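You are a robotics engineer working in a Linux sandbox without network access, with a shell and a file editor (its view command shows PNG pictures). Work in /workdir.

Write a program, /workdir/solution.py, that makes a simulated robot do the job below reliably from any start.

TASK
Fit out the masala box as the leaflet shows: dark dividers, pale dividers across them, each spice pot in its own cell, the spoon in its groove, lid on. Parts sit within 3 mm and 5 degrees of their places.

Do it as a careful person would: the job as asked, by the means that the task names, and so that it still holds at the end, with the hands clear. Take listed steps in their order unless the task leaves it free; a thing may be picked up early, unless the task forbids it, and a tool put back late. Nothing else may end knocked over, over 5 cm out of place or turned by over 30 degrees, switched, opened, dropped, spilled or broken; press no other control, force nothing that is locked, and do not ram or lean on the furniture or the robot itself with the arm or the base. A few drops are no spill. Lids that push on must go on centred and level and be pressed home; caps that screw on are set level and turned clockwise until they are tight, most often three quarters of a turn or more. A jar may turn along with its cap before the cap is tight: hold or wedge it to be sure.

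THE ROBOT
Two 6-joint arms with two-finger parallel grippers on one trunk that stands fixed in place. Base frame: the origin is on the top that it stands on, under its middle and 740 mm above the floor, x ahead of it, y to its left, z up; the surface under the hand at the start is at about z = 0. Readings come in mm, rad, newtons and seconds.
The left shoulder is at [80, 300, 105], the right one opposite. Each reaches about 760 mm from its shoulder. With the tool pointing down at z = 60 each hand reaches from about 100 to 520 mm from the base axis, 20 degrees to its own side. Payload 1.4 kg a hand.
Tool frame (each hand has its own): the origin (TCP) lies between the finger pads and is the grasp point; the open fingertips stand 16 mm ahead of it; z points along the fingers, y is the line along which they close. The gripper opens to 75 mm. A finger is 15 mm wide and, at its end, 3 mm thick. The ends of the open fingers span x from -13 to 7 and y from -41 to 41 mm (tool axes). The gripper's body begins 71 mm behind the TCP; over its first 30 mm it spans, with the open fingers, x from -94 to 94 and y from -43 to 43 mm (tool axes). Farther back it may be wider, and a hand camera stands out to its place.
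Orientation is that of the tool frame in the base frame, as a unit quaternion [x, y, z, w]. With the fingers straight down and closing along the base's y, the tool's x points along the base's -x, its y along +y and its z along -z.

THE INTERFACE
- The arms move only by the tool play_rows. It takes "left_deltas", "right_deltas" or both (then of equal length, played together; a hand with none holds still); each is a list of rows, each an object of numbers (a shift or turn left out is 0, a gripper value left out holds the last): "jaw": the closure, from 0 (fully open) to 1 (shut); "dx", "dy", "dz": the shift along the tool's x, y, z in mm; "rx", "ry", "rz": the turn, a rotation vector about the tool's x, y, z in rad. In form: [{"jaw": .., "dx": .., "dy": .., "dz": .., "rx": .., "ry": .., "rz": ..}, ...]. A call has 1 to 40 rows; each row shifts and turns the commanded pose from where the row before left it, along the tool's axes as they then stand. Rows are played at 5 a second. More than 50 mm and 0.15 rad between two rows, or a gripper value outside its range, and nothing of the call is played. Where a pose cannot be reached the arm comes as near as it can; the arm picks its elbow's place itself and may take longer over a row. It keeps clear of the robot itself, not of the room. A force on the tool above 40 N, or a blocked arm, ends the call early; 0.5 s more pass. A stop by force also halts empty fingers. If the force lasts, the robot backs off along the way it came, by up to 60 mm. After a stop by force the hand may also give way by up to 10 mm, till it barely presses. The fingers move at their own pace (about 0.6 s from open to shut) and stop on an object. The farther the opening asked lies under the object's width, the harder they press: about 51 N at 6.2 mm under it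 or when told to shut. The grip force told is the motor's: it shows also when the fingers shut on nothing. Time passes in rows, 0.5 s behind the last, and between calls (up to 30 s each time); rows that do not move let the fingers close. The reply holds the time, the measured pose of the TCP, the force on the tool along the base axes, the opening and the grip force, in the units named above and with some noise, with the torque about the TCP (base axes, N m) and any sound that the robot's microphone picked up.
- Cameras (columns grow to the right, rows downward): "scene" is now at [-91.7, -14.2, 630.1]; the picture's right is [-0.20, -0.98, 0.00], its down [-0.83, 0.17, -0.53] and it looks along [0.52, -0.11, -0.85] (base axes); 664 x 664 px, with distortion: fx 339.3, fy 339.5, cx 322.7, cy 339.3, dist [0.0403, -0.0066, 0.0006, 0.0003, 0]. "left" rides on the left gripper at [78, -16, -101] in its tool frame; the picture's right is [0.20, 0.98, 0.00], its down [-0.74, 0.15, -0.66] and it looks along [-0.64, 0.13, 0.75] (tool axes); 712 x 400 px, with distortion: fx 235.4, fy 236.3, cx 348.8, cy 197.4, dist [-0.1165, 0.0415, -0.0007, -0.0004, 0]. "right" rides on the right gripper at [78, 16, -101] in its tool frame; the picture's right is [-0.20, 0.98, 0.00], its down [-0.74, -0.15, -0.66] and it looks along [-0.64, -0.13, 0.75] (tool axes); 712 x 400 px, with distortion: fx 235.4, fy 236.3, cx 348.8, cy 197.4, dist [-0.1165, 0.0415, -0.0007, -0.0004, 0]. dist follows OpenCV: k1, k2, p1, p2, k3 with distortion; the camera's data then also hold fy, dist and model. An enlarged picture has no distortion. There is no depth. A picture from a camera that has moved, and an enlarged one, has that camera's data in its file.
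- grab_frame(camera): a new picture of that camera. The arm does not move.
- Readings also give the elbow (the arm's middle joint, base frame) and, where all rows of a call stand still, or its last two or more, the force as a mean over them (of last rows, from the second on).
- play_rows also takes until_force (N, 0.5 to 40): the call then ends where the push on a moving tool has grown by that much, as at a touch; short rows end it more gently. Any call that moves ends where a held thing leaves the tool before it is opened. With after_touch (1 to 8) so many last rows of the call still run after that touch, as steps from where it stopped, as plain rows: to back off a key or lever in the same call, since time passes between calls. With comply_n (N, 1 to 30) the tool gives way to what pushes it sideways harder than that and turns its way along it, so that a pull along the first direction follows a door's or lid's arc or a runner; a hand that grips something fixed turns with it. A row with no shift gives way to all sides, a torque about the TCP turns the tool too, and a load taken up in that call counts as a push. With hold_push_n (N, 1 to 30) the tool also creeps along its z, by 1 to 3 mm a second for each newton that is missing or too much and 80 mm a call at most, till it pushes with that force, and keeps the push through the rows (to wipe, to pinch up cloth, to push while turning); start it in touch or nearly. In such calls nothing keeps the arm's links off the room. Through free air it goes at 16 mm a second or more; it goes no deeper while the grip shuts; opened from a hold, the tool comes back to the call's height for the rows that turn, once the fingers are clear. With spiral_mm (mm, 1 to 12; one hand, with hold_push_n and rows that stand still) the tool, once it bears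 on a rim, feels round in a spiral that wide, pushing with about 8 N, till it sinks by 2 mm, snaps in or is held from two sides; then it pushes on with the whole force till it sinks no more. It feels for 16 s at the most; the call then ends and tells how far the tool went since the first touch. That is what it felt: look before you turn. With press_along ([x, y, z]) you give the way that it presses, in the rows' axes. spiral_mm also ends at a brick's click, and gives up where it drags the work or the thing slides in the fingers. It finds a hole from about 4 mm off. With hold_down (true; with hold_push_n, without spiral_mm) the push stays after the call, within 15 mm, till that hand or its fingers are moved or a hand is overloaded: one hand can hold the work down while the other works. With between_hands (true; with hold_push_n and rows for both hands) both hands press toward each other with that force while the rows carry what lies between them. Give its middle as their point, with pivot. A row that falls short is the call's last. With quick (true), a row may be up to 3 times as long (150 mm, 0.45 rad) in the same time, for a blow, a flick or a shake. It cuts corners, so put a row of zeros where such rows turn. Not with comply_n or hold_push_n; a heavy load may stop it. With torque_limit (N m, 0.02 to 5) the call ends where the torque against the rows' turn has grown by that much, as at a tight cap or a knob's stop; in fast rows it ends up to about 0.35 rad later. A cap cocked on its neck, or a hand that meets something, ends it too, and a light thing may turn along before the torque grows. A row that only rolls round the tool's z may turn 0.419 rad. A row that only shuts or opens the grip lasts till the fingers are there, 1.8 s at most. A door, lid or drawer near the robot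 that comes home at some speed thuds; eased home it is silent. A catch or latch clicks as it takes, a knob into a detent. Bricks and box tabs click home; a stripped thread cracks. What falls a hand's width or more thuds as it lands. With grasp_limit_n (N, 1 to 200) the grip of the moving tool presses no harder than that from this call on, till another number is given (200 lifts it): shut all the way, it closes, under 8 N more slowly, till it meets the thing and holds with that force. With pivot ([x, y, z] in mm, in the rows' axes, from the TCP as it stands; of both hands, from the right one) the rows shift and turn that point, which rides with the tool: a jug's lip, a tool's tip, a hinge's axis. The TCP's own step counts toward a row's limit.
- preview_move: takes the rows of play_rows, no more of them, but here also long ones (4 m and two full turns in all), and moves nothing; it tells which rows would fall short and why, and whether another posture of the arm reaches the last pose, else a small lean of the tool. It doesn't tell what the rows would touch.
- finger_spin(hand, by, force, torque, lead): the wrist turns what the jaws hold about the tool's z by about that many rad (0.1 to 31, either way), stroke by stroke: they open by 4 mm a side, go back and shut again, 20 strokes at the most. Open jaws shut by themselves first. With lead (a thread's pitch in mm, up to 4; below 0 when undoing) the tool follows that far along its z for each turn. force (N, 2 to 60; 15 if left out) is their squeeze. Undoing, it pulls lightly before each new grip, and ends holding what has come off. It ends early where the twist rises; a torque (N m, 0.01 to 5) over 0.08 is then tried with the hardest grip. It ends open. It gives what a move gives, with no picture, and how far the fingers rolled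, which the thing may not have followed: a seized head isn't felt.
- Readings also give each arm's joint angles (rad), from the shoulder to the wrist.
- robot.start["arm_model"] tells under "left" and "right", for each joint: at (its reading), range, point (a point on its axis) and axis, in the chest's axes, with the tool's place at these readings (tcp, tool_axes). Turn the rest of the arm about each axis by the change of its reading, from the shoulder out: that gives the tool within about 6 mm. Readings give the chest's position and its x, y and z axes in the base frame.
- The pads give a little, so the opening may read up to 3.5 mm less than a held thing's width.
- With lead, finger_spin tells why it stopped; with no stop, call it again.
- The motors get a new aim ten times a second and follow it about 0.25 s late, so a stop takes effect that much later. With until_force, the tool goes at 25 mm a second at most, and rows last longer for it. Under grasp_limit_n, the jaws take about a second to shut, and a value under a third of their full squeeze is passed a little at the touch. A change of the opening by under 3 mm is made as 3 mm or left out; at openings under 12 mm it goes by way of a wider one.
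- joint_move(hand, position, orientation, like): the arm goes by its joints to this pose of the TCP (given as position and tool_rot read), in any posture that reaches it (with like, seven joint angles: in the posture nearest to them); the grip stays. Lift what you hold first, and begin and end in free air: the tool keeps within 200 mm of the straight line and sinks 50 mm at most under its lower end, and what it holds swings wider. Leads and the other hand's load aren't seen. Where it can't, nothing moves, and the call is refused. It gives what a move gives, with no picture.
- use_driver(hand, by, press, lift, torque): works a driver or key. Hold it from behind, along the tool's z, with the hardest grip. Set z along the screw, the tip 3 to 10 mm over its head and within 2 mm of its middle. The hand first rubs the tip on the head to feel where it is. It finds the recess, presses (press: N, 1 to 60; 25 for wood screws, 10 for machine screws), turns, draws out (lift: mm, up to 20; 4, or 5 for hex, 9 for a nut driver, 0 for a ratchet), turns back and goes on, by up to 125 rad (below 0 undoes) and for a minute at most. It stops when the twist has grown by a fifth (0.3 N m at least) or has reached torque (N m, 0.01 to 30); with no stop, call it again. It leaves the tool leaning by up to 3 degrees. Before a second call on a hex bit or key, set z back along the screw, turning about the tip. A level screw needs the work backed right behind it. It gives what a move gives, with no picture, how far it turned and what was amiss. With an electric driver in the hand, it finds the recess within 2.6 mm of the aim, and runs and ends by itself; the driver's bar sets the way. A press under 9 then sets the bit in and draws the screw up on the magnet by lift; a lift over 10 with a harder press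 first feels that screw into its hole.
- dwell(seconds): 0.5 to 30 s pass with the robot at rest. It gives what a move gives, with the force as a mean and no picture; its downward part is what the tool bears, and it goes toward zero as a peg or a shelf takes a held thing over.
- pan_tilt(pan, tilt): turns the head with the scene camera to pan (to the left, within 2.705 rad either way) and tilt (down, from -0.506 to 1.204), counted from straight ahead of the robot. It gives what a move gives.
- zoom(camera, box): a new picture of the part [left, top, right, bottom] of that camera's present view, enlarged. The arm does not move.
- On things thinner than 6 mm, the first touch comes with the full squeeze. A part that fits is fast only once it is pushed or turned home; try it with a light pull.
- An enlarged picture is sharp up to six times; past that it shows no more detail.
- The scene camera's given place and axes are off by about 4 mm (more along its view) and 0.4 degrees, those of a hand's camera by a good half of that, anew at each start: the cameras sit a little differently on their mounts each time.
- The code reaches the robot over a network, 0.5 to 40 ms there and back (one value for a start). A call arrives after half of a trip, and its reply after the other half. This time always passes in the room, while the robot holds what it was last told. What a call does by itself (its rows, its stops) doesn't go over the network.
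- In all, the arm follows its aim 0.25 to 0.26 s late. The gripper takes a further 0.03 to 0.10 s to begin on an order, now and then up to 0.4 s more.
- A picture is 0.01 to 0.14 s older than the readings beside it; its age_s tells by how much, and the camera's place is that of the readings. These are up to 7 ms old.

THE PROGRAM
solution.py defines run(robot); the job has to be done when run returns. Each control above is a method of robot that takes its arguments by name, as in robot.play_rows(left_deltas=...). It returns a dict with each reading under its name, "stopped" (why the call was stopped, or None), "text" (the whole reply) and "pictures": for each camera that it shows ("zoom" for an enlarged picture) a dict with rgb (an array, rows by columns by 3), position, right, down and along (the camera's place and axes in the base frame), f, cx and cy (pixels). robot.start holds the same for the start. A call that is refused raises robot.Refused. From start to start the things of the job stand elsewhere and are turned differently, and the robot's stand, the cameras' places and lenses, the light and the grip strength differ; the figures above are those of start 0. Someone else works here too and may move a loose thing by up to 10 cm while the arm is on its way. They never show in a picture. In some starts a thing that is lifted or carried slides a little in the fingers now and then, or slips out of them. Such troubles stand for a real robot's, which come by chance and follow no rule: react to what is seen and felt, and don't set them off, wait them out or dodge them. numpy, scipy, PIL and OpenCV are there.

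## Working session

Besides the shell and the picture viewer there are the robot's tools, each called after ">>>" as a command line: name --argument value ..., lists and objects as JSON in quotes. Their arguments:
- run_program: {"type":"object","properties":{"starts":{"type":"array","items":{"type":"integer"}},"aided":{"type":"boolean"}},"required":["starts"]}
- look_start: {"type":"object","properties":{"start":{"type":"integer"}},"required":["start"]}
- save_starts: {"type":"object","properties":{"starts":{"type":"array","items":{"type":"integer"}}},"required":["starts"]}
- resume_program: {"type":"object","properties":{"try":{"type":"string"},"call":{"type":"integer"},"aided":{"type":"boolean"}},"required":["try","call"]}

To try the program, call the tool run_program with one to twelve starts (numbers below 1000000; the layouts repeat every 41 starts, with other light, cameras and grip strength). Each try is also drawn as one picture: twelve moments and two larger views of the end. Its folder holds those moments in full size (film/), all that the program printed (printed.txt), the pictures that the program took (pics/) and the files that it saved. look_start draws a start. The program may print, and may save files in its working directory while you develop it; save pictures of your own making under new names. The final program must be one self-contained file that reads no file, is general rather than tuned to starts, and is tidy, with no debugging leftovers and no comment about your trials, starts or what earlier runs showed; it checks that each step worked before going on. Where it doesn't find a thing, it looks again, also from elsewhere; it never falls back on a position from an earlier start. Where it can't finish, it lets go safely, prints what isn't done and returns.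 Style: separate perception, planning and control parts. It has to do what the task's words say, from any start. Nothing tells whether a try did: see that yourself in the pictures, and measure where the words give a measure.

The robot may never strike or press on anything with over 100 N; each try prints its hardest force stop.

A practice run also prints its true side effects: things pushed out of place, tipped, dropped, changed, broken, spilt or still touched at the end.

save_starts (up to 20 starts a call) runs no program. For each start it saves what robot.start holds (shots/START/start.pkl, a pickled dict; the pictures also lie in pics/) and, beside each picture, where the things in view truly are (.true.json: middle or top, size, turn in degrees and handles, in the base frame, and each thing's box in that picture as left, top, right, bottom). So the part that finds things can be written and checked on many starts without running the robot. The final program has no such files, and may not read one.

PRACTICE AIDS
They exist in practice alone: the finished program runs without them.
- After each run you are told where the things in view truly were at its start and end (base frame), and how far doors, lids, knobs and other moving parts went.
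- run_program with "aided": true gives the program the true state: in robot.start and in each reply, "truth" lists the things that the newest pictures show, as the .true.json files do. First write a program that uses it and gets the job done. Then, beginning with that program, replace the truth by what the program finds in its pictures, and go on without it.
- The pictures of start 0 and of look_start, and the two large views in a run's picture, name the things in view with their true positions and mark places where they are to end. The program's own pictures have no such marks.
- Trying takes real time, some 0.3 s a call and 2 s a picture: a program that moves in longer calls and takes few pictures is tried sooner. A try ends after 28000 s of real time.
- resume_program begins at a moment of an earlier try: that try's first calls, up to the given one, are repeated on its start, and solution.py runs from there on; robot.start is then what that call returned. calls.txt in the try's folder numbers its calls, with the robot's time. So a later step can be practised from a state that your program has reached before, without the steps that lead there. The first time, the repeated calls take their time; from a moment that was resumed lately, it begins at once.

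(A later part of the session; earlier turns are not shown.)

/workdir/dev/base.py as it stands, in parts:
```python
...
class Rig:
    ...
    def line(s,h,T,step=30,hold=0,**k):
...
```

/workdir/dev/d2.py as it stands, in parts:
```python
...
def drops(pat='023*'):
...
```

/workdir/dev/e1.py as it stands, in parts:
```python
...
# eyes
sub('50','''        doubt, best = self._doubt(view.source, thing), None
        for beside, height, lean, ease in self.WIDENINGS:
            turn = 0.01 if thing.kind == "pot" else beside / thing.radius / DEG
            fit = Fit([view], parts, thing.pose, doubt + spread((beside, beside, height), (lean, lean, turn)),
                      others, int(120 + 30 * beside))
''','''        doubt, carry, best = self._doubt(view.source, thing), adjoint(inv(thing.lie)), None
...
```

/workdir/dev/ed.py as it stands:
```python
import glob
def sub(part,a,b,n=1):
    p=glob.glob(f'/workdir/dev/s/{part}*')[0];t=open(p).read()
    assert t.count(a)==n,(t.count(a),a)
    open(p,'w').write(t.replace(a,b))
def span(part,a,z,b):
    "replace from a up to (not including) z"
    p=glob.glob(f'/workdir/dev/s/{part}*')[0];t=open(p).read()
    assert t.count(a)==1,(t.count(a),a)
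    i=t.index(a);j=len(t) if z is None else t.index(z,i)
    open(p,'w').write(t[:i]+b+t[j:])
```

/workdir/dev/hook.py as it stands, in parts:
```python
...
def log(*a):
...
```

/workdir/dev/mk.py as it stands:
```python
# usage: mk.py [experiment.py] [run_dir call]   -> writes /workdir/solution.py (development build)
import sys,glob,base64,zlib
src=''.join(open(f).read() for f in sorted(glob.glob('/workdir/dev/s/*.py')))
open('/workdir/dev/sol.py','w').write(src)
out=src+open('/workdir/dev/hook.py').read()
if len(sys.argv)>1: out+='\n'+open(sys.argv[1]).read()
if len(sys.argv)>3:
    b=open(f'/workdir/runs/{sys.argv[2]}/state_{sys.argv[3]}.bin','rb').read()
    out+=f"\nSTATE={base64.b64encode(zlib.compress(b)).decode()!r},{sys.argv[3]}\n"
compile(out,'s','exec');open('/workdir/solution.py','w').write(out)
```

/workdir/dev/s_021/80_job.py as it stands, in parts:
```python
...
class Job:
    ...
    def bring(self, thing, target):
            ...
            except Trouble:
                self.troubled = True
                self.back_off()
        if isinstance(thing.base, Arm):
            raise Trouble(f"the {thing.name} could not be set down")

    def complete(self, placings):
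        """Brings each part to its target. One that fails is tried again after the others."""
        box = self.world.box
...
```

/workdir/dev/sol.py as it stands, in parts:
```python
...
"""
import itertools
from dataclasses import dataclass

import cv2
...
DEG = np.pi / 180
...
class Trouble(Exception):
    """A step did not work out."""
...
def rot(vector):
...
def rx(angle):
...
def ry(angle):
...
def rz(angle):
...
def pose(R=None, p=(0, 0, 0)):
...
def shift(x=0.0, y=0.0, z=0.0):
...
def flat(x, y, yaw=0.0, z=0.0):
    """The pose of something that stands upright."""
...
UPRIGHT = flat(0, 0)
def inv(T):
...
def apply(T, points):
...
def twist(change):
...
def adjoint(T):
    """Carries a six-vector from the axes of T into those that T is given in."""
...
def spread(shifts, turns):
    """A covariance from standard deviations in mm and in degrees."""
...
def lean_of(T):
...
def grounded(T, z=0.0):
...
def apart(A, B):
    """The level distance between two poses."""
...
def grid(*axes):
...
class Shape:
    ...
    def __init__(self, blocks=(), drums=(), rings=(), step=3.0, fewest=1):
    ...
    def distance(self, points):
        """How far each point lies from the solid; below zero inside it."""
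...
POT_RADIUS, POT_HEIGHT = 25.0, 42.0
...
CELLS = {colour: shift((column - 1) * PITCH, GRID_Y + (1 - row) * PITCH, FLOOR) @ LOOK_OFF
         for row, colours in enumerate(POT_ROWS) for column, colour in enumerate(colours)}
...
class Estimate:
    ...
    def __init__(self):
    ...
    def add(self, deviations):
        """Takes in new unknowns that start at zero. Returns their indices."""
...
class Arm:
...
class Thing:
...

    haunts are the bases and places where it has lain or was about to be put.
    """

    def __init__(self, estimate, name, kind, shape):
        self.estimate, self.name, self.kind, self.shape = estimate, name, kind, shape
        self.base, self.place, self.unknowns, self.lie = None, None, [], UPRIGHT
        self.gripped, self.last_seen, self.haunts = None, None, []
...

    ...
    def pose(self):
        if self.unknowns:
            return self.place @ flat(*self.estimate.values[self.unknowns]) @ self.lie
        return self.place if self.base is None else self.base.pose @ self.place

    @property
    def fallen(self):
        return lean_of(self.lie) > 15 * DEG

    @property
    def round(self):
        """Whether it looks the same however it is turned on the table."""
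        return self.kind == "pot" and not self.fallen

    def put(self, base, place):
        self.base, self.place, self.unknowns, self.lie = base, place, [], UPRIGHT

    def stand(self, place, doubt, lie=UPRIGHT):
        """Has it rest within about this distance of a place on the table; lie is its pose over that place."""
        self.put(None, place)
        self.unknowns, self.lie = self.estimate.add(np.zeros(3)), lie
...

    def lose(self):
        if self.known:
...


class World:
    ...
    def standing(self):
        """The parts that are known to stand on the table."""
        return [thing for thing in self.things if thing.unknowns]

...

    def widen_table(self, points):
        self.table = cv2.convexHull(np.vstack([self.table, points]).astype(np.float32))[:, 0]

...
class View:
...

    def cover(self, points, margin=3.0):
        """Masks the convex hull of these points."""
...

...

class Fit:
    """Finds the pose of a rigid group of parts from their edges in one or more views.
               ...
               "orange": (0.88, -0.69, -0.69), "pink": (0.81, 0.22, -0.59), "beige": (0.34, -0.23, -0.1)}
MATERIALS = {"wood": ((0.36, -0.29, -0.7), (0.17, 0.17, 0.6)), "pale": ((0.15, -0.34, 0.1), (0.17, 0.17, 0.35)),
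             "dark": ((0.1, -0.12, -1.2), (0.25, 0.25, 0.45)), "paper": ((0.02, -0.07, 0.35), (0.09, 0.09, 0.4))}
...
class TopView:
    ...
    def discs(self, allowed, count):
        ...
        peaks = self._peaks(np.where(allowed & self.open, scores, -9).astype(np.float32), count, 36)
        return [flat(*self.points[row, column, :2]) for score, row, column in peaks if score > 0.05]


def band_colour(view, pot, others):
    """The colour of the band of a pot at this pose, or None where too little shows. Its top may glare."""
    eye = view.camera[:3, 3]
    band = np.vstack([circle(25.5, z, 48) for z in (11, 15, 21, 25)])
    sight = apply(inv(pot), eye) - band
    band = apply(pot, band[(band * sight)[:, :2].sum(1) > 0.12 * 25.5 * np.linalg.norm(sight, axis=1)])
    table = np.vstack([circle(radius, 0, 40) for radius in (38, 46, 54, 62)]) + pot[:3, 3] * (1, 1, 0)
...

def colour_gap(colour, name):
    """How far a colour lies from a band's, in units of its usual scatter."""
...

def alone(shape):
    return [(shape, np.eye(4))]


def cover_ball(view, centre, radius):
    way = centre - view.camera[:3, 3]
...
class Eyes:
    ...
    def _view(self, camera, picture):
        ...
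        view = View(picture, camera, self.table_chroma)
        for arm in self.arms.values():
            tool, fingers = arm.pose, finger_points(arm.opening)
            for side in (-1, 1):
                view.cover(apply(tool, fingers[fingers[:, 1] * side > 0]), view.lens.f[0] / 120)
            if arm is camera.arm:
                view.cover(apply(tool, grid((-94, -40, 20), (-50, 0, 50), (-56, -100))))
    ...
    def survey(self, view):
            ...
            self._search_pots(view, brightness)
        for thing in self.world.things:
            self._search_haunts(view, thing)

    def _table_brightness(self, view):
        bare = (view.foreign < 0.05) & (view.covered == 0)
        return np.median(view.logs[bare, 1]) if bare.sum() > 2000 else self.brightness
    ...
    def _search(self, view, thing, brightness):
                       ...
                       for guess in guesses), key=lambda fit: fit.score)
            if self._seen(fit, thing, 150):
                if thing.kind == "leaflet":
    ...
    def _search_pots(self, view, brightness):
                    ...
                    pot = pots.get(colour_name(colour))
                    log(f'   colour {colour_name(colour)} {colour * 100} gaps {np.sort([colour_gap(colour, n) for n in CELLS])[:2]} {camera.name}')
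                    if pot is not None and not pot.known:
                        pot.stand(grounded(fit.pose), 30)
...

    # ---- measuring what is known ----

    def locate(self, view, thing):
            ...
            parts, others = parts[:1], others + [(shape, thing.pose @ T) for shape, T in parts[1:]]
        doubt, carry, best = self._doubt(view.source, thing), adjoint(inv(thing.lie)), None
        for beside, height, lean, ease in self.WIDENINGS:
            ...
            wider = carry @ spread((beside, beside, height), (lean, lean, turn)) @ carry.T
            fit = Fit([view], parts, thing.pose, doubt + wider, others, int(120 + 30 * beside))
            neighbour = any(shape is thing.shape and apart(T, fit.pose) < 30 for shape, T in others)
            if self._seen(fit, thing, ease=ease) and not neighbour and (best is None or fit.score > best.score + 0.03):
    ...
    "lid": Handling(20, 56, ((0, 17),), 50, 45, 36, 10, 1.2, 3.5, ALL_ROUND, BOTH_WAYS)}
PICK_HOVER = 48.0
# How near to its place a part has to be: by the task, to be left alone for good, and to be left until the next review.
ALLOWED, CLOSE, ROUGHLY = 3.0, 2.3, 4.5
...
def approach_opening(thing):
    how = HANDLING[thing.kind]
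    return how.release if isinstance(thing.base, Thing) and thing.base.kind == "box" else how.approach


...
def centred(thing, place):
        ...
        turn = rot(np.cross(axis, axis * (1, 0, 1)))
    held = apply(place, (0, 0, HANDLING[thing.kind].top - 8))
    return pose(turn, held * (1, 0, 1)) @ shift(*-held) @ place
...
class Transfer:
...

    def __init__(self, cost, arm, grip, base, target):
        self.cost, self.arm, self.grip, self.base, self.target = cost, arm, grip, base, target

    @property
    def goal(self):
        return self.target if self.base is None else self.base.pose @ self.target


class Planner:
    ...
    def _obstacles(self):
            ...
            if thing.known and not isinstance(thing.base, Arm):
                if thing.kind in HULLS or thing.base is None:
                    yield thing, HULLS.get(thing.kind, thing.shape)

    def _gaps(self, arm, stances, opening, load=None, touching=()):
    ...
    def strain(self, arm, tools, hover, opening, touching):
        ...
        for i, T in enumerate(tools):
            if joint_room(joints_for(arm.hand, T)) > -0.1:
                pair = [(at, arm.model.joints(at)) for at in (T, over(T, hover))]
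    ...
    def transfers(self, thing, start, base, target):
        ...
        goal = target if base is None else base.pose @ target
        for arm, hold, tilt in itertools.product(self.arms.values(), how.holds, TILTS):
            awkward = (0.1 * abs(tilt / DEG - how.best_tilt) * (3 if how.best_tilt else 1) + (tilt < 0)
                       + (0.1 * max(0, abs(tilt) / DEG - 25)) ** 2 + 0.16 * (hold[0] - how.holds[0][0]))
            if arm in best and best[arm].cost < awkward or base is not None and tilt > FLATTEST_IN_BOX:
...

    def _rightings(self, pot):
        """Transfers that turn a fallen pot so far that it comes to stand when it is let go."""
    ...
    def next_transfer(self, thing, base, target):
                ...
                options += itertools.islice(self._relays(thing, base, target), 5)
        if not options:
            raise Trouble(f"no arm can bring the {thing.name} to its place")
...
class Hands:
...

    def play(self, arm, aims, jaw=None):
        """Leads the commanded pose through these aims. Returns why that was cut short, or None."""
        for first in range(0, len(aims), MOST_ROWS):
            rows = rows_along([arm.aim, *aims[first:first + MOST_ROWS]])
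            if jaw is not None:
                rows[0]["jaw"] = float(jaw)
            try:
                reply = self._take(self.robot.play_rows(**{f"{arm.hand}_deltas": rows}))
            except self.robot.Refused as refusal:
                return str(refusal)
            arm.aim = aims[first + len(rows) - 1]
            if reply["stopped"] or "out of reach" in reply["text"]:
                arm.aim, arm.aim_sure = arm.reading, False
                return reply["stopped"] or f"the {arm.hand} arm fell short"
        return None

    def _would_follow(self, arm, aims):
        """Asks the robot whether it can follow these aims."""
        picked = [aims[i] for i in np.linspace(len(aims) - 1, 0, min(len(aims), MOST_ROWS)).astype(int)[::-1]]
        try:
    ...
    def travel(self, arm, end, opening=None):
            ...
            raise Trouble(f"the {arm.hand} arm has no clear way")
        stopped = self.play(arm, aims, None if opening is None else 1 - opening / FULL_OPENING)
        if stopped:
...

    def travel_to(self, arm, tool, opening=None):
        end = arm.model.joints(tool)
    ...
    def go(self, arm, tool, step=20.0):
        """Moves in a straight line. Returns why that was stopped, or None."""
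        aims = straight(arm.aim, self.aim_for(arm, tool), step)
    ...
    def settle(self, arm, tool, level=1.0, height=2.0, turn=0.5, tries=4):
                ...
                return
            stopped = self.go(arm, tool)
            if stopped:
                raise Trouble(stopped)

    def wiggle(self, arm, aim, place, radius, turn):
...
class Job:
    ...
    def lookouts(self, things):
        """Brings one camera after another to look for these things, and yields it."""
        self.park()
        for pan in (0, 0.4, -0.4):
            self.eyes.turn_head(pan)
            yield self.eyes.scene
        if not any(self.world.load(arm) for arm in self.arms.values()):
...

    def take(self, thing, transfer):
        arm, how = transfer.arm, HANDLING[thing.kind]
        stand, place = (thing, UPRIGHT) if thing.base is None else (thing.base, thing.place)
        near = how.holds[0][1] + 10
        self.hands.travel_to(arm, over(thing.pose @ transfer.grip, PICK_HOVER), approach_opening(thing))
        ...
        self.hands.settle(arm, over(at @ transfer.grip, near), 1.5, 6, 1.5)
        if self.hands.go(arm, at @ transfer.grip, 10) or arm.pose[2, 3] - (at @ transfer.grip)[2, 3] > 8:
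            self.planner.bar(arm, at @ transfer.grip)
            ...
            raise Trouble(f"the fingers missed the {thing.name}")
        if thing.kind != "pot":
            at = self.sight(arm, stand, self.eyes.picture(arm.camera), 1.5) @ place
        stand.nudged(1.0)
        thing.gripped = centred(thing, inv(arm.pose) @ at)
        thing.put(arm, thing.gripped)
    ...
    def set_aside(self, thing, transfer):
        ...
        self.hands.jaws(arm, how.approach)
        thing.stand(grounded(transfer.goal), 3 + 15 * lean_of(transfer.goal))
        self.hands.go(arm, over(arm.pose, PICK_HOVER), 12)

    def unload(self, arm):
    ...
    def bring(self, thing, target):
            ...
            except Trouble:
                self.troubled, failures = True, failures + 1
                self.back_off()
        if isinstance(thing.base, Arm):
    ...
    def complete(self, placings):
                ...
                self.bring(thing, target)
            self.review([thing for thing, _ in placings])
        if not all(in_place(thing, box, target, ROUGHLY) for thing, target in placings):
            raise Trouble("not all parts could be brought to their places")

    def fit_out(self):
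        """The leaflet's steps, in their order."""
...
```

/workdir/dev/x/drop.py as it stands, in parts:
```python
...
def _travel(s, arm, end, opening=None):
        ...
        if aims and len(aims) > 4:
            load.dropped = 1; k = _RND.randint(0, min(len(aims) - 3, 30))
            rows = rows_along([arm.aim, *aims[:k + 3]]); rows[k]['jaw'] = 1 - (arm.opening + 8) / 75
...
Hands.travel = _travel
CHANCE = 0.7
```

```bash
cd /workdir/dev; cat > e.py <<'E'
from ed import *
# ---- world
sub('35','''    haunts are the bases and places where it has lain or was about to be put.
''','''    A part is astray when it has come to rest in some other way than flat on the table or in a place of its
    own. haunts are the bases and places where it has lain or was about to be put.
''')
sub('35','self.base, self.place, self.unknowns, self.lie = None, None, [], UPRIGHT','self.base, self.place, self.unknowns, self.astray = None, None, [], False')
span('35','''        if self.unknowns:
            return self.place @ flat(''','    def lose(self):','''        if self.unknowns:
            return self.place @ twist(self.estimate.values[self.unknowns])
        return self.place if self.base is None else self.base.pose @ self.place

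    def put(self, base, place):
        self.base, self.place, self.unknowns, self.astray = base, place, [], False

    def stand(self, place, doubt, astray=False):
        """Has it rest loose within about this distance of a pose."""
        self.put(None, place)
        self.unknowns, self.astray = self.estimate.add(np.zeros(6)), astray
        self.nudged(doubt)

    def nudged(self, by):
        if self.unknowns:
            turns = np.array([self.astray, self.astray, self.kind != "pot"]) / self.radius
            self.estimate.loosen(self.unknowns, by * np.r_[1, 1, self.astray, turns])

''')
sub('35','"""The parts that are known to stand on the table."""','"""The parts that are known to rest loose."""')
sub('35','''    def widen_table(''','''    def taken(self, thing, place):
        """Whether something else stands on the table where this thing would at this place."""
        footprint = apply(place, grid(*(np.linspace(low + 6, high - 6, 7) for low, high in thing.shape.bounds.T[:2]), [3]))
        return any(shape.distance(apply(inv(T), footprint)).min() < -1 for shape, T in self.around(thing))

    def widen_table(''')
# ---- search
sub('45','MATERIALS =','KNOB_COLOUR = (0.5, -1.1, -0.2)\nMATERIALS =')
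sub('45','''        return [flat(*self.points[row, column, :2]) for score, row, column in peaks if score > 0.05]
''','''        return [flat(*self.points[row, column, :2]) for score, row, column in peaks if score > 0.05]

    def patches(self, colour, table_chroma, size, weights, count):
        """The points where a patch of about this size has most of a colour."""
        off = (self.colour - np.r_[table_chroma, 0.15] - colour) / (2 * colour_scatter(colour))
        share = np.exp(-0.5 * (off ** 2).sum(-1)) * self.open * weights
        scores = cv2.GaussianBlur(share.astype(np.float32), (0, 0), size / self.CELL)
        return [self.points[row, column] for _, row, column in self._peaks(scores, count, 45)]
''')
span('45','def colour_gap(',None,'''def colour_scatter(colour):
    """By how much the looks of a colour differ from one light to another."""
    return np.r_[0.03 + (0.07, 0.11) * np.abs(np.subtract(colour, POT_COLOURS["white"]))[:2], 0.14]


def colour_name(colour):
    """The pot whose band has this colour, or None if that is not plain."""
    (gap, name), (next_gap, _) = sorted((np.linalg.norm((colour - band) / colour_scatter(band)), name)
                                        for name, band in POT_COLOURS.items())[:2]
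    log(f'   colour {name} {colour * 100} gaps {gap:.1f} {next_gap:.1f}')
    return name if gap < 5.5 and next_gap - gap > 0.8 else None


def fit_any_way(view, thing, marks, others):
    """The best fit of a pot or the lid, however it lies, with its middle or its knob near one of these points."""
    if thing.kind == "lid":
        mark, beside, turn, flips = shift(z=50), 3, 5, [np.eye(4)]
        attitudes = [rz(yaw * DEG) for yaw in range(0, 180, 10)]
    else:
        mark, beside, turn, flips = shift(z=POT_HEIGHT / 2), 7, 0.01, [np.eye(4), pose(rx(np.pi))]
        attitudes = [rz(i * 2 * np.pi / count) @ ry(lean * DEG)
                     for lean, count in ((0, 1), (42, 8), (90, 12), (180, 1)) for i in range(count)]

    def fit(at, beside, lean):
        sight = np.r_[apply(inv(at), view.camera[:3, 3]), 0, 0, 0]
        cov = spread(beside, (lean, lean, turn)) + np.outer(sight, sight) * 12 ** 2 / (sight @ sight)
        return Fit([view], alone(thing.shape), at @ inv(mark), adjoint(mark) @ cov @ adjoint(mark).T, others, 150)

    def merit(fit):
        return fit.score * min(1.0, fit.count / 250) ** 0.25

    fits = [fit(pose(R, point), beside, 9) for point in marks for R in attitudes]
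    for _ in range(2):
        fits.sort(key=merit, reverse=True)
        fits = fits[:1] + [fit(rough.pose @ mark @ flip, 3, 4) for rough in fits[:3] for flip in flips]
    return max(fits, key=merit)
''')
sub('50','''def alone(shape):
    return [(shape, np.eye(4))]


''','')
sub('40','class Fit:','''def alone(shape):
    return [(shape, np.eye(4))]


class Fit:''')
sub('40','''    def cover(self,''','''    def slid(self, point, z):
        """The point at height z that shows at the same pixel as this one."""
        eye = self.camera[:3, 3]
        return eye + (point - eye) * (eye[2] - z) / (eye[2] - point[2])

    def cover(self,''')
sub('50','''                    log(f'   colour {colour_name(colour)} {colour * 100} gaps {np.sort([colour_gap(colour, n) for n in CELLS])[:2]} {camera.name}')
''','')
sub('50','''        for thing in self.world.things:
            self._search_haunts(view, thing)
''','''        for thing in self.world.things:
            self._search_haunts(view, thing)
            if thing.kind in ("pot", "lid") and not thing.known and thing.last_seen is not None:
                self._search_astray(view, thing, brightness)
''')
sub('50','if self._seen(fit, thing, 150):','if self._seen(fit, thing, 150) and not self.world.taken(thing, grounded(fit.pose)):')
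sub('50','''    # ---- measuring what is known ----
''','''    def _search_astray(self, view, thing, brightness):
        """Looks round where a pot or the lid was last seen for it to lie any way, on anything."""
        others, leaflet, eye = self.world.around(), self.world.leaflet, view.camera[:3, 3]
        if thing.kind == "lid":
            colour, size, height, room = KNOB_COLOUR, 5, 80, 170
        else:
            colour, size, height, room = POT_COLOURS[thing.name.split()[0]], 12, 35, 50
        top = TopView(view, height, brightness)
        weights = np.exp(-0.5 * (np.linalg.norm((top.points - thing.last_seen[:3, 3])[..., :2], axis=-1) / 200) ** 2)
        weights *= np.where(self._unexplained(top), 1.0, 0.6)
        if leaflet.known:
            behind = eye + 2 * (top.points.reshape(-1, 3) - eye)
            weights *= np.where(hidden_by([(leaflet.shape, leaflet.pose)], eye, behind), 0.3, 1.0).reshape(weights.shape)
        for point in top.patches(colour, self.table_chroma, size, weights, 3):
            near = self.close_up(view.source, point + grid((-room, room), (-room, room), (-25, 25)), 5)
            fit = fit_any_way(near, thing, [point] if thing.kind == "lid" else [view.slid(point, z) for z in (26, 56)], others)
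            middle = apply(fit.pose, thing.shape.bounds.mean(0))
            apart_from_all = all(shape.distance(apply(inv(T), middle[None]))[0] > 5 for shape, T in others)
            log(f'   astray {thing.name} {fit.score:.2f} {fit.count} {middle} lean {lean_of(fit.pose) / DEG:.0f} {apart_from_all} truth {[(t["centre"], t["tilt"]) for t in truth(thing.name.split()[0])]}')
            if fit.score > 0.6 and fit.count > 100 and apart_from_all:
                thing.stand(fit.pose, 15, astray=True)
                self._learn(near, thing, fit)
                return

    # ---- measuring what is known ----
''')
span('50','        doubt, carry, best = self._doubt(view.source, thing)','            fit = Fit([view], parts, thing.pose, doubt + wider','''        doubt, best = self._doubt(view.source, thing), None
        for beside, height, lean, ease in self.WIDENINGS:
            turn = 0.01 if thing.kind == "pot" else beside / thing.radius / DEG
            wider = spread((beside, beside, height), (lean, lean, turn))
''')
sub('50','neighbour = any(shape is thing.shape and apart(T, fit.pose) < 30 for shape, T in others)','neighbour = any(shape is thing.shape and np.linalg.norm((T - fit.pose)[:3, 3]) < 20 for shape, T in others)')
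# ---- planning
sub('60','''    return how.release if isinstance(thing.base, Thing) and thing.base.kind == "box" else how.approach
''','''    cramped = thing.astray or isinstance(thing.base, Thing) and thing.base.kind == "box"
    return how.release if cramped else how.approach
''')
sub('60','''    def __init__(self, cost, arm, grip, base, target):
        self.cost, self.arm, self.grip, self.base, self.target = cost, arm, grip, base, target
''','''    def __init__(self, cost, arm, grip, base, target):
        self.cost, self.arm, self.grip, self.base, self.target = cost, arm, grip, base, target

    @property
    def endwise(self):
        """Whether the fingers take the thing by its top and its bottom."""
        return abs(self.grip[2, 1]) > 0.7
''')
sub('60','''                if thing.kind in HULLS or thing.base is None:
                    yield thing, HULLS.get(thing.kind, thing.shape)
''','''                if thing.kind in ("rack", "rest") and not self.world.on(thing):
                    yield thing, thing.shape
                elif thing.kind in HULLS or thing.base is None:
                    yield thing, HULLS.get(thing.kind, thing.shape)
''')
sub('60','if joint_room(joints_for(arm.hand, T)) > -0.1:','if abs(T[2, 1]) < np.sin(15 * DEG) and joint_room(joints_for(arm.hand, T)) > -0.1:')
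sub('60','''        for arm, hold, tilt in itertools.product(self.arms.values(), how.holds, TILTS):
''','''        holds = how.holds + (SHALLOW_HOLD,) * (thing.astray and thing.kind == "pot")
        for arm, hold, tilt in itertools.product(self.arms.values(), holds, TILTS):
''')
sub('60','''+ 0.16 * (hold[0] - how.holds[0][0]))''','''+ 0.16 * (hold[0] - holds[0][0])
                       + 4 * (hold is SHALLOW_HOLD))''')
sub('60','PICK_HOVER = 48.0\n','SHALLOW_HOLD = (0, 9)         # for a pot that has fallen in among other things\nPICK_HOVER = 48.0\n')
span('60','    def _rightings(self, pot):','        if not options:','''    def _fallen(self, pot, arm, tool, lean, extra):
        """Transfers that take a fallen pot at this tool pose and let it go on the table at this lean."""
        pick = self._pick_costs(arm, pot, [tool])[0]
        if pick < np.inf:
            closing = tool[:3, 1] * np.sign(np.cross((0, 0, 1), pot.pose[:3, 2]) @ tool[:3, 1] + 1e-9)
            lie = pose(rot(closing * (lean - lean_of(pot.pose))) @ pot.pose[:3, :3])
            lie = raised(lie, -apply(lie, load_points(pot))[:, 2].min())
            for transfer in itertools.islice(self.landings(arm, pot, inv(pot.pose) @ tool, lie), 4):
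                transfer.cost += pick + extra
                yield transfer

    def _rightings(self, pot):
        """Transfers that help a fallen pot up: to its foot, from its head to its side, or out into the open."""
        middle, lean = apply(pot.pose, (0, 0, POT_HEIGHT / 2)), lean_of(pot.pose)
        azimuths = [np.arctan2(*pot.pose[1::-1, 2])] if lean < 170 * DEG else np.array(ALL_ROUND[::3]) * DEG
        for arm, azimuth, (side, flattest) in itertools.product(self.arms.values(), azimuths, ((1, 55), (-1, 40))):
            for slant in (40, 30, 15, 0):
                R, left = pointing(azimuth + (side < 0) * np.pi, -side * slant * DEG), lean - (slant + flattest) * DEG
                if left < 37 * DEG or lean > 130 * DEG and left < 115 * DEG:
                    yield from self._fallen(pot, arm, pose(R, middle - R @ (0, 0, 7)), max(0, left), 15 * max(0, left))
            if abs(lean - 90 * DEG) < 15 * DEG:
                for tilt, up in itertools.product((0, 16, 30), (10, 18)):
                    R = pointing(azimuth + side * np.pi / 2, tilt * DEG)
                    yield from self._fallen(pot, arm, pose(R, middle + (0, 0, up) - R @ (0, 0, 9)), lean, 15 + up)

    def next_transfer(self, thing, base, target):
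        """The transfer to make now: straight to the target, or first to a spot from where that is easier."""
        lean, options = lean_of(thing.pose), []
        if lean < 60 * DEG:
            options += self.transfers(thing, thing.pose, base, target)
            if thing.kind in ("pot", "lid") and (not options or options[0].cost > 13):
                options += itertools.islice(self._relays(thing, base, target), 5)
        if thing.kind == "pot" and lean > 25 * DEG and not options:
            options += self._rightings(thing)
''')
# ---- control
span('70','    def play(self','    def _would_follow','''    def play(self, arm, aims, jaw=None):
        """Leads the commanded pose through these aims. Returns whether the arm could reach them all."""
        for first in range(0, len(aims), MOST_ROWS):
            rows = rows_along([arm.aim, *aims[first:first + MOST_ROWS]])
            if jaw is not None:
                rows[0]["jaw"] = float(jaw)
            try:
                reply = self._take(self.robot.play_rows(**{f"{arm.hand}_deltas": rows}))
            except self.robot.Refused as refusal:
                raise Trouble(str(refusal)) from None
            arm.aim = aims[first + len(rows) - 1]
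            if reply["stopped"] or "out of reach" in reply["text"]:
                arm.aim, arm.aim_sure = arm.reading, False
                if reply["stopped"]:
                    raise Trouble(reply["stopped"])
                return False
        return True

''')
span('70','        stopped = self.play(arm, aims, None if','    def travel_to','''        if not self.play(arm, aims, None if opening is None else 1 - opening / FULL_OPENING):
            raise Trouble(f"the {arm.hand} arm fell short")

''')
sub('70','"""Moves in a straight line. Returns why that was stopped, or None."""','"""Moves in a straight line. Returns whether the arm could reach all of it."""')
sub('70','''            stopped = self.go(arm, tool)
            if stopped:
                raise Trouble(stopped)
''','''            if not self.go(arm, tool):
                raise Trouble(f"the {arm.hand} arm fell short")
''')
# ---- job
span('80','''        if self.hands.go(arm, at @ transfer.grip, 10) or''','''        if thing.kind != "pot":''','''        self.grasp(thing, transfer, at @ transfer.grip)
''')
sub('80','''    def take(self, thing, transfer):
''','''    def grasp(self, thing, transfer, tool):
        """Brings the open fingers down round a thing and shuts them. A pose where they can't get down is barred."""
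        arm = transfer.arm
        try:
            if not self.hands.go(arm, tool, 10) or arm.pose[2, 3] - tool[2, 3] > 8:
                raise Trouble(f"the fingers do not get down to the {thing.name}")
            self.hands.settle(arm, tool, 1.5, 1.8, 1.5, 3)
        except Trouble:
            self.planner.bar(arm, tool)
            raise
        self.hands.jaws(arm, 0)
        if abs(arm.opening + 1 - (POT_HEIGHT if transfer.endwise else HANDLING[thing.kind].width)) > 3:
            self.hands.jaws(arm, approach_opening(thing))
            raise Trouble(f"the fingers missed the {thing.name}")

    def take(self, thing, transfer):
''')
sub('80','near = how.holds[0][1] + 10','near = how.holds[0][1] + 10 + 20 * np.sin(lean_of(thing.pose) / 2)')
sub('80','thing.gripped = centred(thing, inv(arm.pose) @ at)','thing.gripped = inv(arm.pose) @ at if transfer.endwise else centred(thing, inv(arm.pose) @ at)')
sub('60','held = apply(place, (0, 0, HANDLING[thing.kind].top - 8))','held = apply(place, (0, 0, HANDLING[thing.kind].top - 8))')
sub('80','''        thing.stand(grounded(transfer.goal), 3 + 15 * lean_of(transfer.goal))
        self.hands.go(arm, over(arm.pose, PICK_HOVER), 12)
''','''        thing.stand(grounded(transfer.goal), 3)
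        self.hands.go(arm, over(arm.pose, PICK_HOVER), 12)
        if lean_of(transfer.goal) > 5 * DEG:  # it has tipped over or rolled
            thing.lose()
''')
sub('80','''        self.park()
        self.eyes.turn_head()
        view = self.eyes.look(self.eyes.scene, self.world.box)
''','''        if self.search([self.world.box]):
            raise Trouble("the box cannot be found")
        self.park()
        self.eyes.turn_head()
        view = self.eyes.look(self.eyes.scene, self.world.box)
''')
sub('80','''        for arm in self.arms.values():
            self.lost_grip(arm)
            if arm.pose[2, 3] < 100:
                self.hands.play(arm, straight(arm.aim, raised(arm.aim, 100 - arm.pose[2, 3]), 12))
''','''        self.troubled = True
        for arm in self.arms.values():
            if arm.pose[2, 3] < 100:
                with suppress(Trouble):
                    self.hands.play(arm, straight(arm.aim, raised(arm.aim, 100 - arm.pose[2, 3]), 12))
            self.lost_grip(arm)
''')
sub('80','''                self.troubled, failures = True, failures + 1
''','''                failures += 1
''')
sub('80','''            self.review([thing for thing, _ in placings])
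''','''            try:
                self.review([thing for thing, _ in placings])
            except Trouble:
                self.back_off()
''')
sub('10','import itertools\n','import itertools\nfrom contextlib import suppress\n')
E
python3 e.py; sh build.sh; grep -n "\.lie\|\.fallen\|\.round\b" s/*.py; python3 -m pyflakes sol.py 2>&1 | grep -v "'log'\|'v6'" | head; grep -n "def pointing" -A8 s/30_arms.py
```

```text
s/40_fitting.py:83:            hull = cv2.convexHull(np.round(pixels).astype(np.int32))
python3.13: No module named pyflakes
15:def pointing(heading, tilt=0.0):
16-    """The tool's axes with the fingers down, then tilted out towards the heading."""
17-    return rz(heading) @ ry(np.pi - tilt)
18-
19-
20-def joints_for(hand, tool):
21-    """The joint angles that put the tool at this pose, or None."""
22-    centre = apply(tool, WRIST_IN_TOOL) - BASES[hand]
23-    swing = np.arctan2(centre[1], centre[0])
```

```bash
cd /workdir/dev; cat > e.py <<'E'
from ed import *
span('60','    def _fallen(self','    def next_transfer','''    def _fallen(self, pot, arm, tool, turn, extra):
        """Transfers that take a fallen pot at this tool pose, turn it, and let it go on the table."""
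        pick = self._pick_costs(arm, pot, [tool])[0]
        if pick < np.inf:
            lie = pose(turn @ pot.pose[:3, :3])
            lie = raised(lie, -apply(lie, load_points(pot))[:, 2].min())
            for transfer in itertools.islice(self.landings(arm, pot, inv(pot.pose) @ tool, lie), 4):
                transfer.cost += pick + extra
                yield transfer

    def _rightings(self, pot):
        """Transfers that help a fallen pot up: to its foot, from its head to its side, or out into the open."""
        middle, lean = apply(pot.pose, (0, 0, POT_HEIGHT / 2)), lean_of(pot.pose)
        azimuths = [np.arctan2(*pot.pose[1::-1, 2])] if lean < 170 * DEG else np.array(ALL_ROUND[::3]) * DEG
        for arm, azimuth, (side, flattest) in itertools.product(self.arms.values(), azimuths, ((1, 55), (-1, 40))):
            for slant in (40, 30, 15, 0):
                R = pointing(azimuth + (side < 0) * np.pi, -side * slant * DEG)
                left = max(0, lean - (slant + flattest) * DEG)
                if left < 37 * DEG or lean > 130 * DEG and left < 115 * DEG:
                    turn = rot(rz(azimuth)[:, 1] * (left - lean))
                    yield from self._fallen(pot, arm, pose(R, middle - R @ (0, 0, 7)), turn, 15 * left)
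            for tilt, up in itertools.product((0, 16, 30), (10, 18)) if abs(lean - 90 * DEG) < 15 * DEG else ():
                R = pointing(azimuth + side * np.pi / 2, tilt * DEG)
                yield from self._fallen(pot, arm, pose(R, middle + (0, 0, up) - R @ (0, 0, 9)), np.eye(3), 15 + up)

''')
sub('45','return [self.points[row, column] for _, row, column in self._peaks(scores, count, 45)]','return [self.points[row, column] for score, row, column in self._peaks(scores, count, 45) if score > 0.01]')
E
python3 e.py; python3 mk.py; cat > d5.py <<'E'
import sys,pickle,glob,io,time,numpy as np
sys.path.insert(0,'/workdir');import types
S=types.ModuleType('solution');sys.modules['solution']=S;exec(compile(open('/workdir/solution.py').read(),'solution.py','exec'),S.__dict__)
from d2 import drops
def load(run,call):
    u=S._U(io.BytesIO(open(f'{run}/state_{call}.bin','rb').read()));u.robot=None;return u.load()
X=[x for x in drops() if x['name']!='lid' and x['id']!='80pink'];P=pickle.load(open('d3.pkl','rb'))
def one(a):
    x,T=a
    c=np.array(x['truth']['centre']);l=S.lean_of(T)/S.DEG
    if abs(l-x['truth']['tilt'])>8 or np.linalg.norm(S.apply(T,(0,0,21))-c)>16: return x['id']+' no fit'
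    J=load(x['run'],x['call']);w=J.world
    for t in w.things:
        t.astray=False
        if t.unknowns:
            p=t.place@S.flat(*w.estimate.values[t.unknowns]);t.stand(p,1)
    b=[t for t in x['all'] if t['name']=='wooden masala box'][0]['centre']
    T=T.copy();T[:3,3]+=c+np.r_[w.box.pose[:2,3]-b[:2],0]-S.apply(T,(0,0,21))
    t=[t for t in w.things if t.name==x['name']][0];t.stand(T,1,True);t0=time.time()
    try:
        tr=J.planner.next_transfer(t,w.box,S.CELLS[x['name'].split()[0]]);g=t.pose@tr.grip;h=tr.goal@tr.grip
        o=f"{tr.arm.hand} cost {tr.cost:.1f} {'box' if tr.base else 'table'} endwise {tr.endwise} goal lean {S.lean_of(tr.goal)/S.DEG:.0f} hand {180-S.lean_of(g)/S.DEG:.0f}->{180-S.lean_of(h)/S.DEG:.0f}"
    except S.Trouble as e: o='NONE'
    return f"{x['id']} lean {l:.0f} z {c[2]:.0f}: {o} {time.time()-t0:.0f}s"
from multiprocessing import Pool
for r in Pool(2).map(one,list(zip(X,P))): print(r)
E
OMP_NUM_THREADS=1 OPENBLAS_NUM_THREADS=1 python3 d5.py
```

```text
42red lean 38 z 37: right cost 8.6 box endwise False goal lean 0 hand 46->8 1s
42green lean 0 z 55: right cost 1.4 box endwise False goal lean 0 hand 8->8 0s
43red no fit
43beige lean 0 z 69: left cost 4.9 box endwise False goal lean 0 hand 8->8 1s
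45red lean 90 z 25: right cost 6.8 table endwise False goal lean 20 hand 30->40 1s
45brown no fit
45pink lean 90 z 25: left cost 4.1 table endwise False goal lean 10 hand 40->40 3s
46yellow lean 0 z 53: right cost 0.5 box endwise False goal lean 0 hand 0->0 0s
46green lean 90 z 31: NONE 0s
47yellow lean 90 z 25: NONE 0s
47red lean 38 z 38: left cost 6.9 box endwise False goal lean 0 hand 54->16 0s
47green lean 46 z 38: right cost 11.8 box endwise False goal lean 0 hand 14->36 0s
47brown lean 0 z 55: left cost 2.2 box endwise False goal lean 0 hand 16->16 0s
47orange no fit
48yellow lean 5 z 55: right cost 2.4 box endwise False goal lean 0 hand 19->23 0s
48green lean 140 z 43: right cost 20.3 table endwise False goal lean 55 hand 30->55 1s
48beige lean 90 z 25: left cost 28.1 table endwise True goal lean 90 hand 30->30 1s
77green lean 46 z 37: right cost 31.2 table endwise False goal lean 0 hand 16->56 3s
78white lean 179 z 21: left cost 27.2 table endwise False goal lean 99 hand 40->40 1s
78brown no fit
78orange lean 0 z 69: left cost 5.8 box endwise False goal lean 0 hand 16->16 1s
79yellow lean 90 z 25: right cost 12.4 table endwise False goal lean 10 hand 40->40 1s
79red lean 93 z 31: left cost 27.2 table endwise True goal lean 93 hand 0->0 2s
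79white lean 11 z 25: left cost 2.0 box endwise False goal lean 0 hand 18->16 0s
79brown no fit
79orange lean 90 z 25: left cost 26.0 table endwise True goal lean 90 hand 16->16 1s
79beige lean 90 z 25: left cost 25.2 table endwise True goal lean 90 hand 16->16 1s
80red lean 90 z 31: right cost 37.6 table endwise True goal lean 90 hand 16->16 0s
80black lean 90 z 25: NONE 0s
```

```bash
cd /workdir/dev; sed -i 's/k = _RND.randint(0, min(len(aims) - 3, 30))/k = min(_RND.randint(len(aims) \/\/ 3, len(aims) - 3), 30)/; s/^CHANCE = 0.7/CHANCE = 0.4/' x/drop.py; python3 mk.py x/drop.py
cat > sm2.sh <<'E'
python3 sm.py "$@" | sed 's/ |[a-z]*@[0-9]* [lr][-0-9]* \.*S*v*x*vvc*S*\b//g; s/{DROP \([a-z]*\).*\? now (\[[-0-9., ]*\], [0-9]*)}XX/{DROP \1}/g; s/{dropped}//g; s/\.0\b//g; s/ yaw [-0-9>]*//g; s/{stops so far[^}]*}//g; s/ held at \[[^]]*\]//g; s/ |dark@[0-9]* [lr][0-9]* [.xvS]*//g; s/ |pale@[0-9]* [lr][0-9]* [.xvS]*//g; s/{heard: thud}//g; s/{STOP  stopped in row [0-9]* ([a-z]* hand): the held[^}]*}/{SLIP}/g'
E
```

```text
(no output)
```

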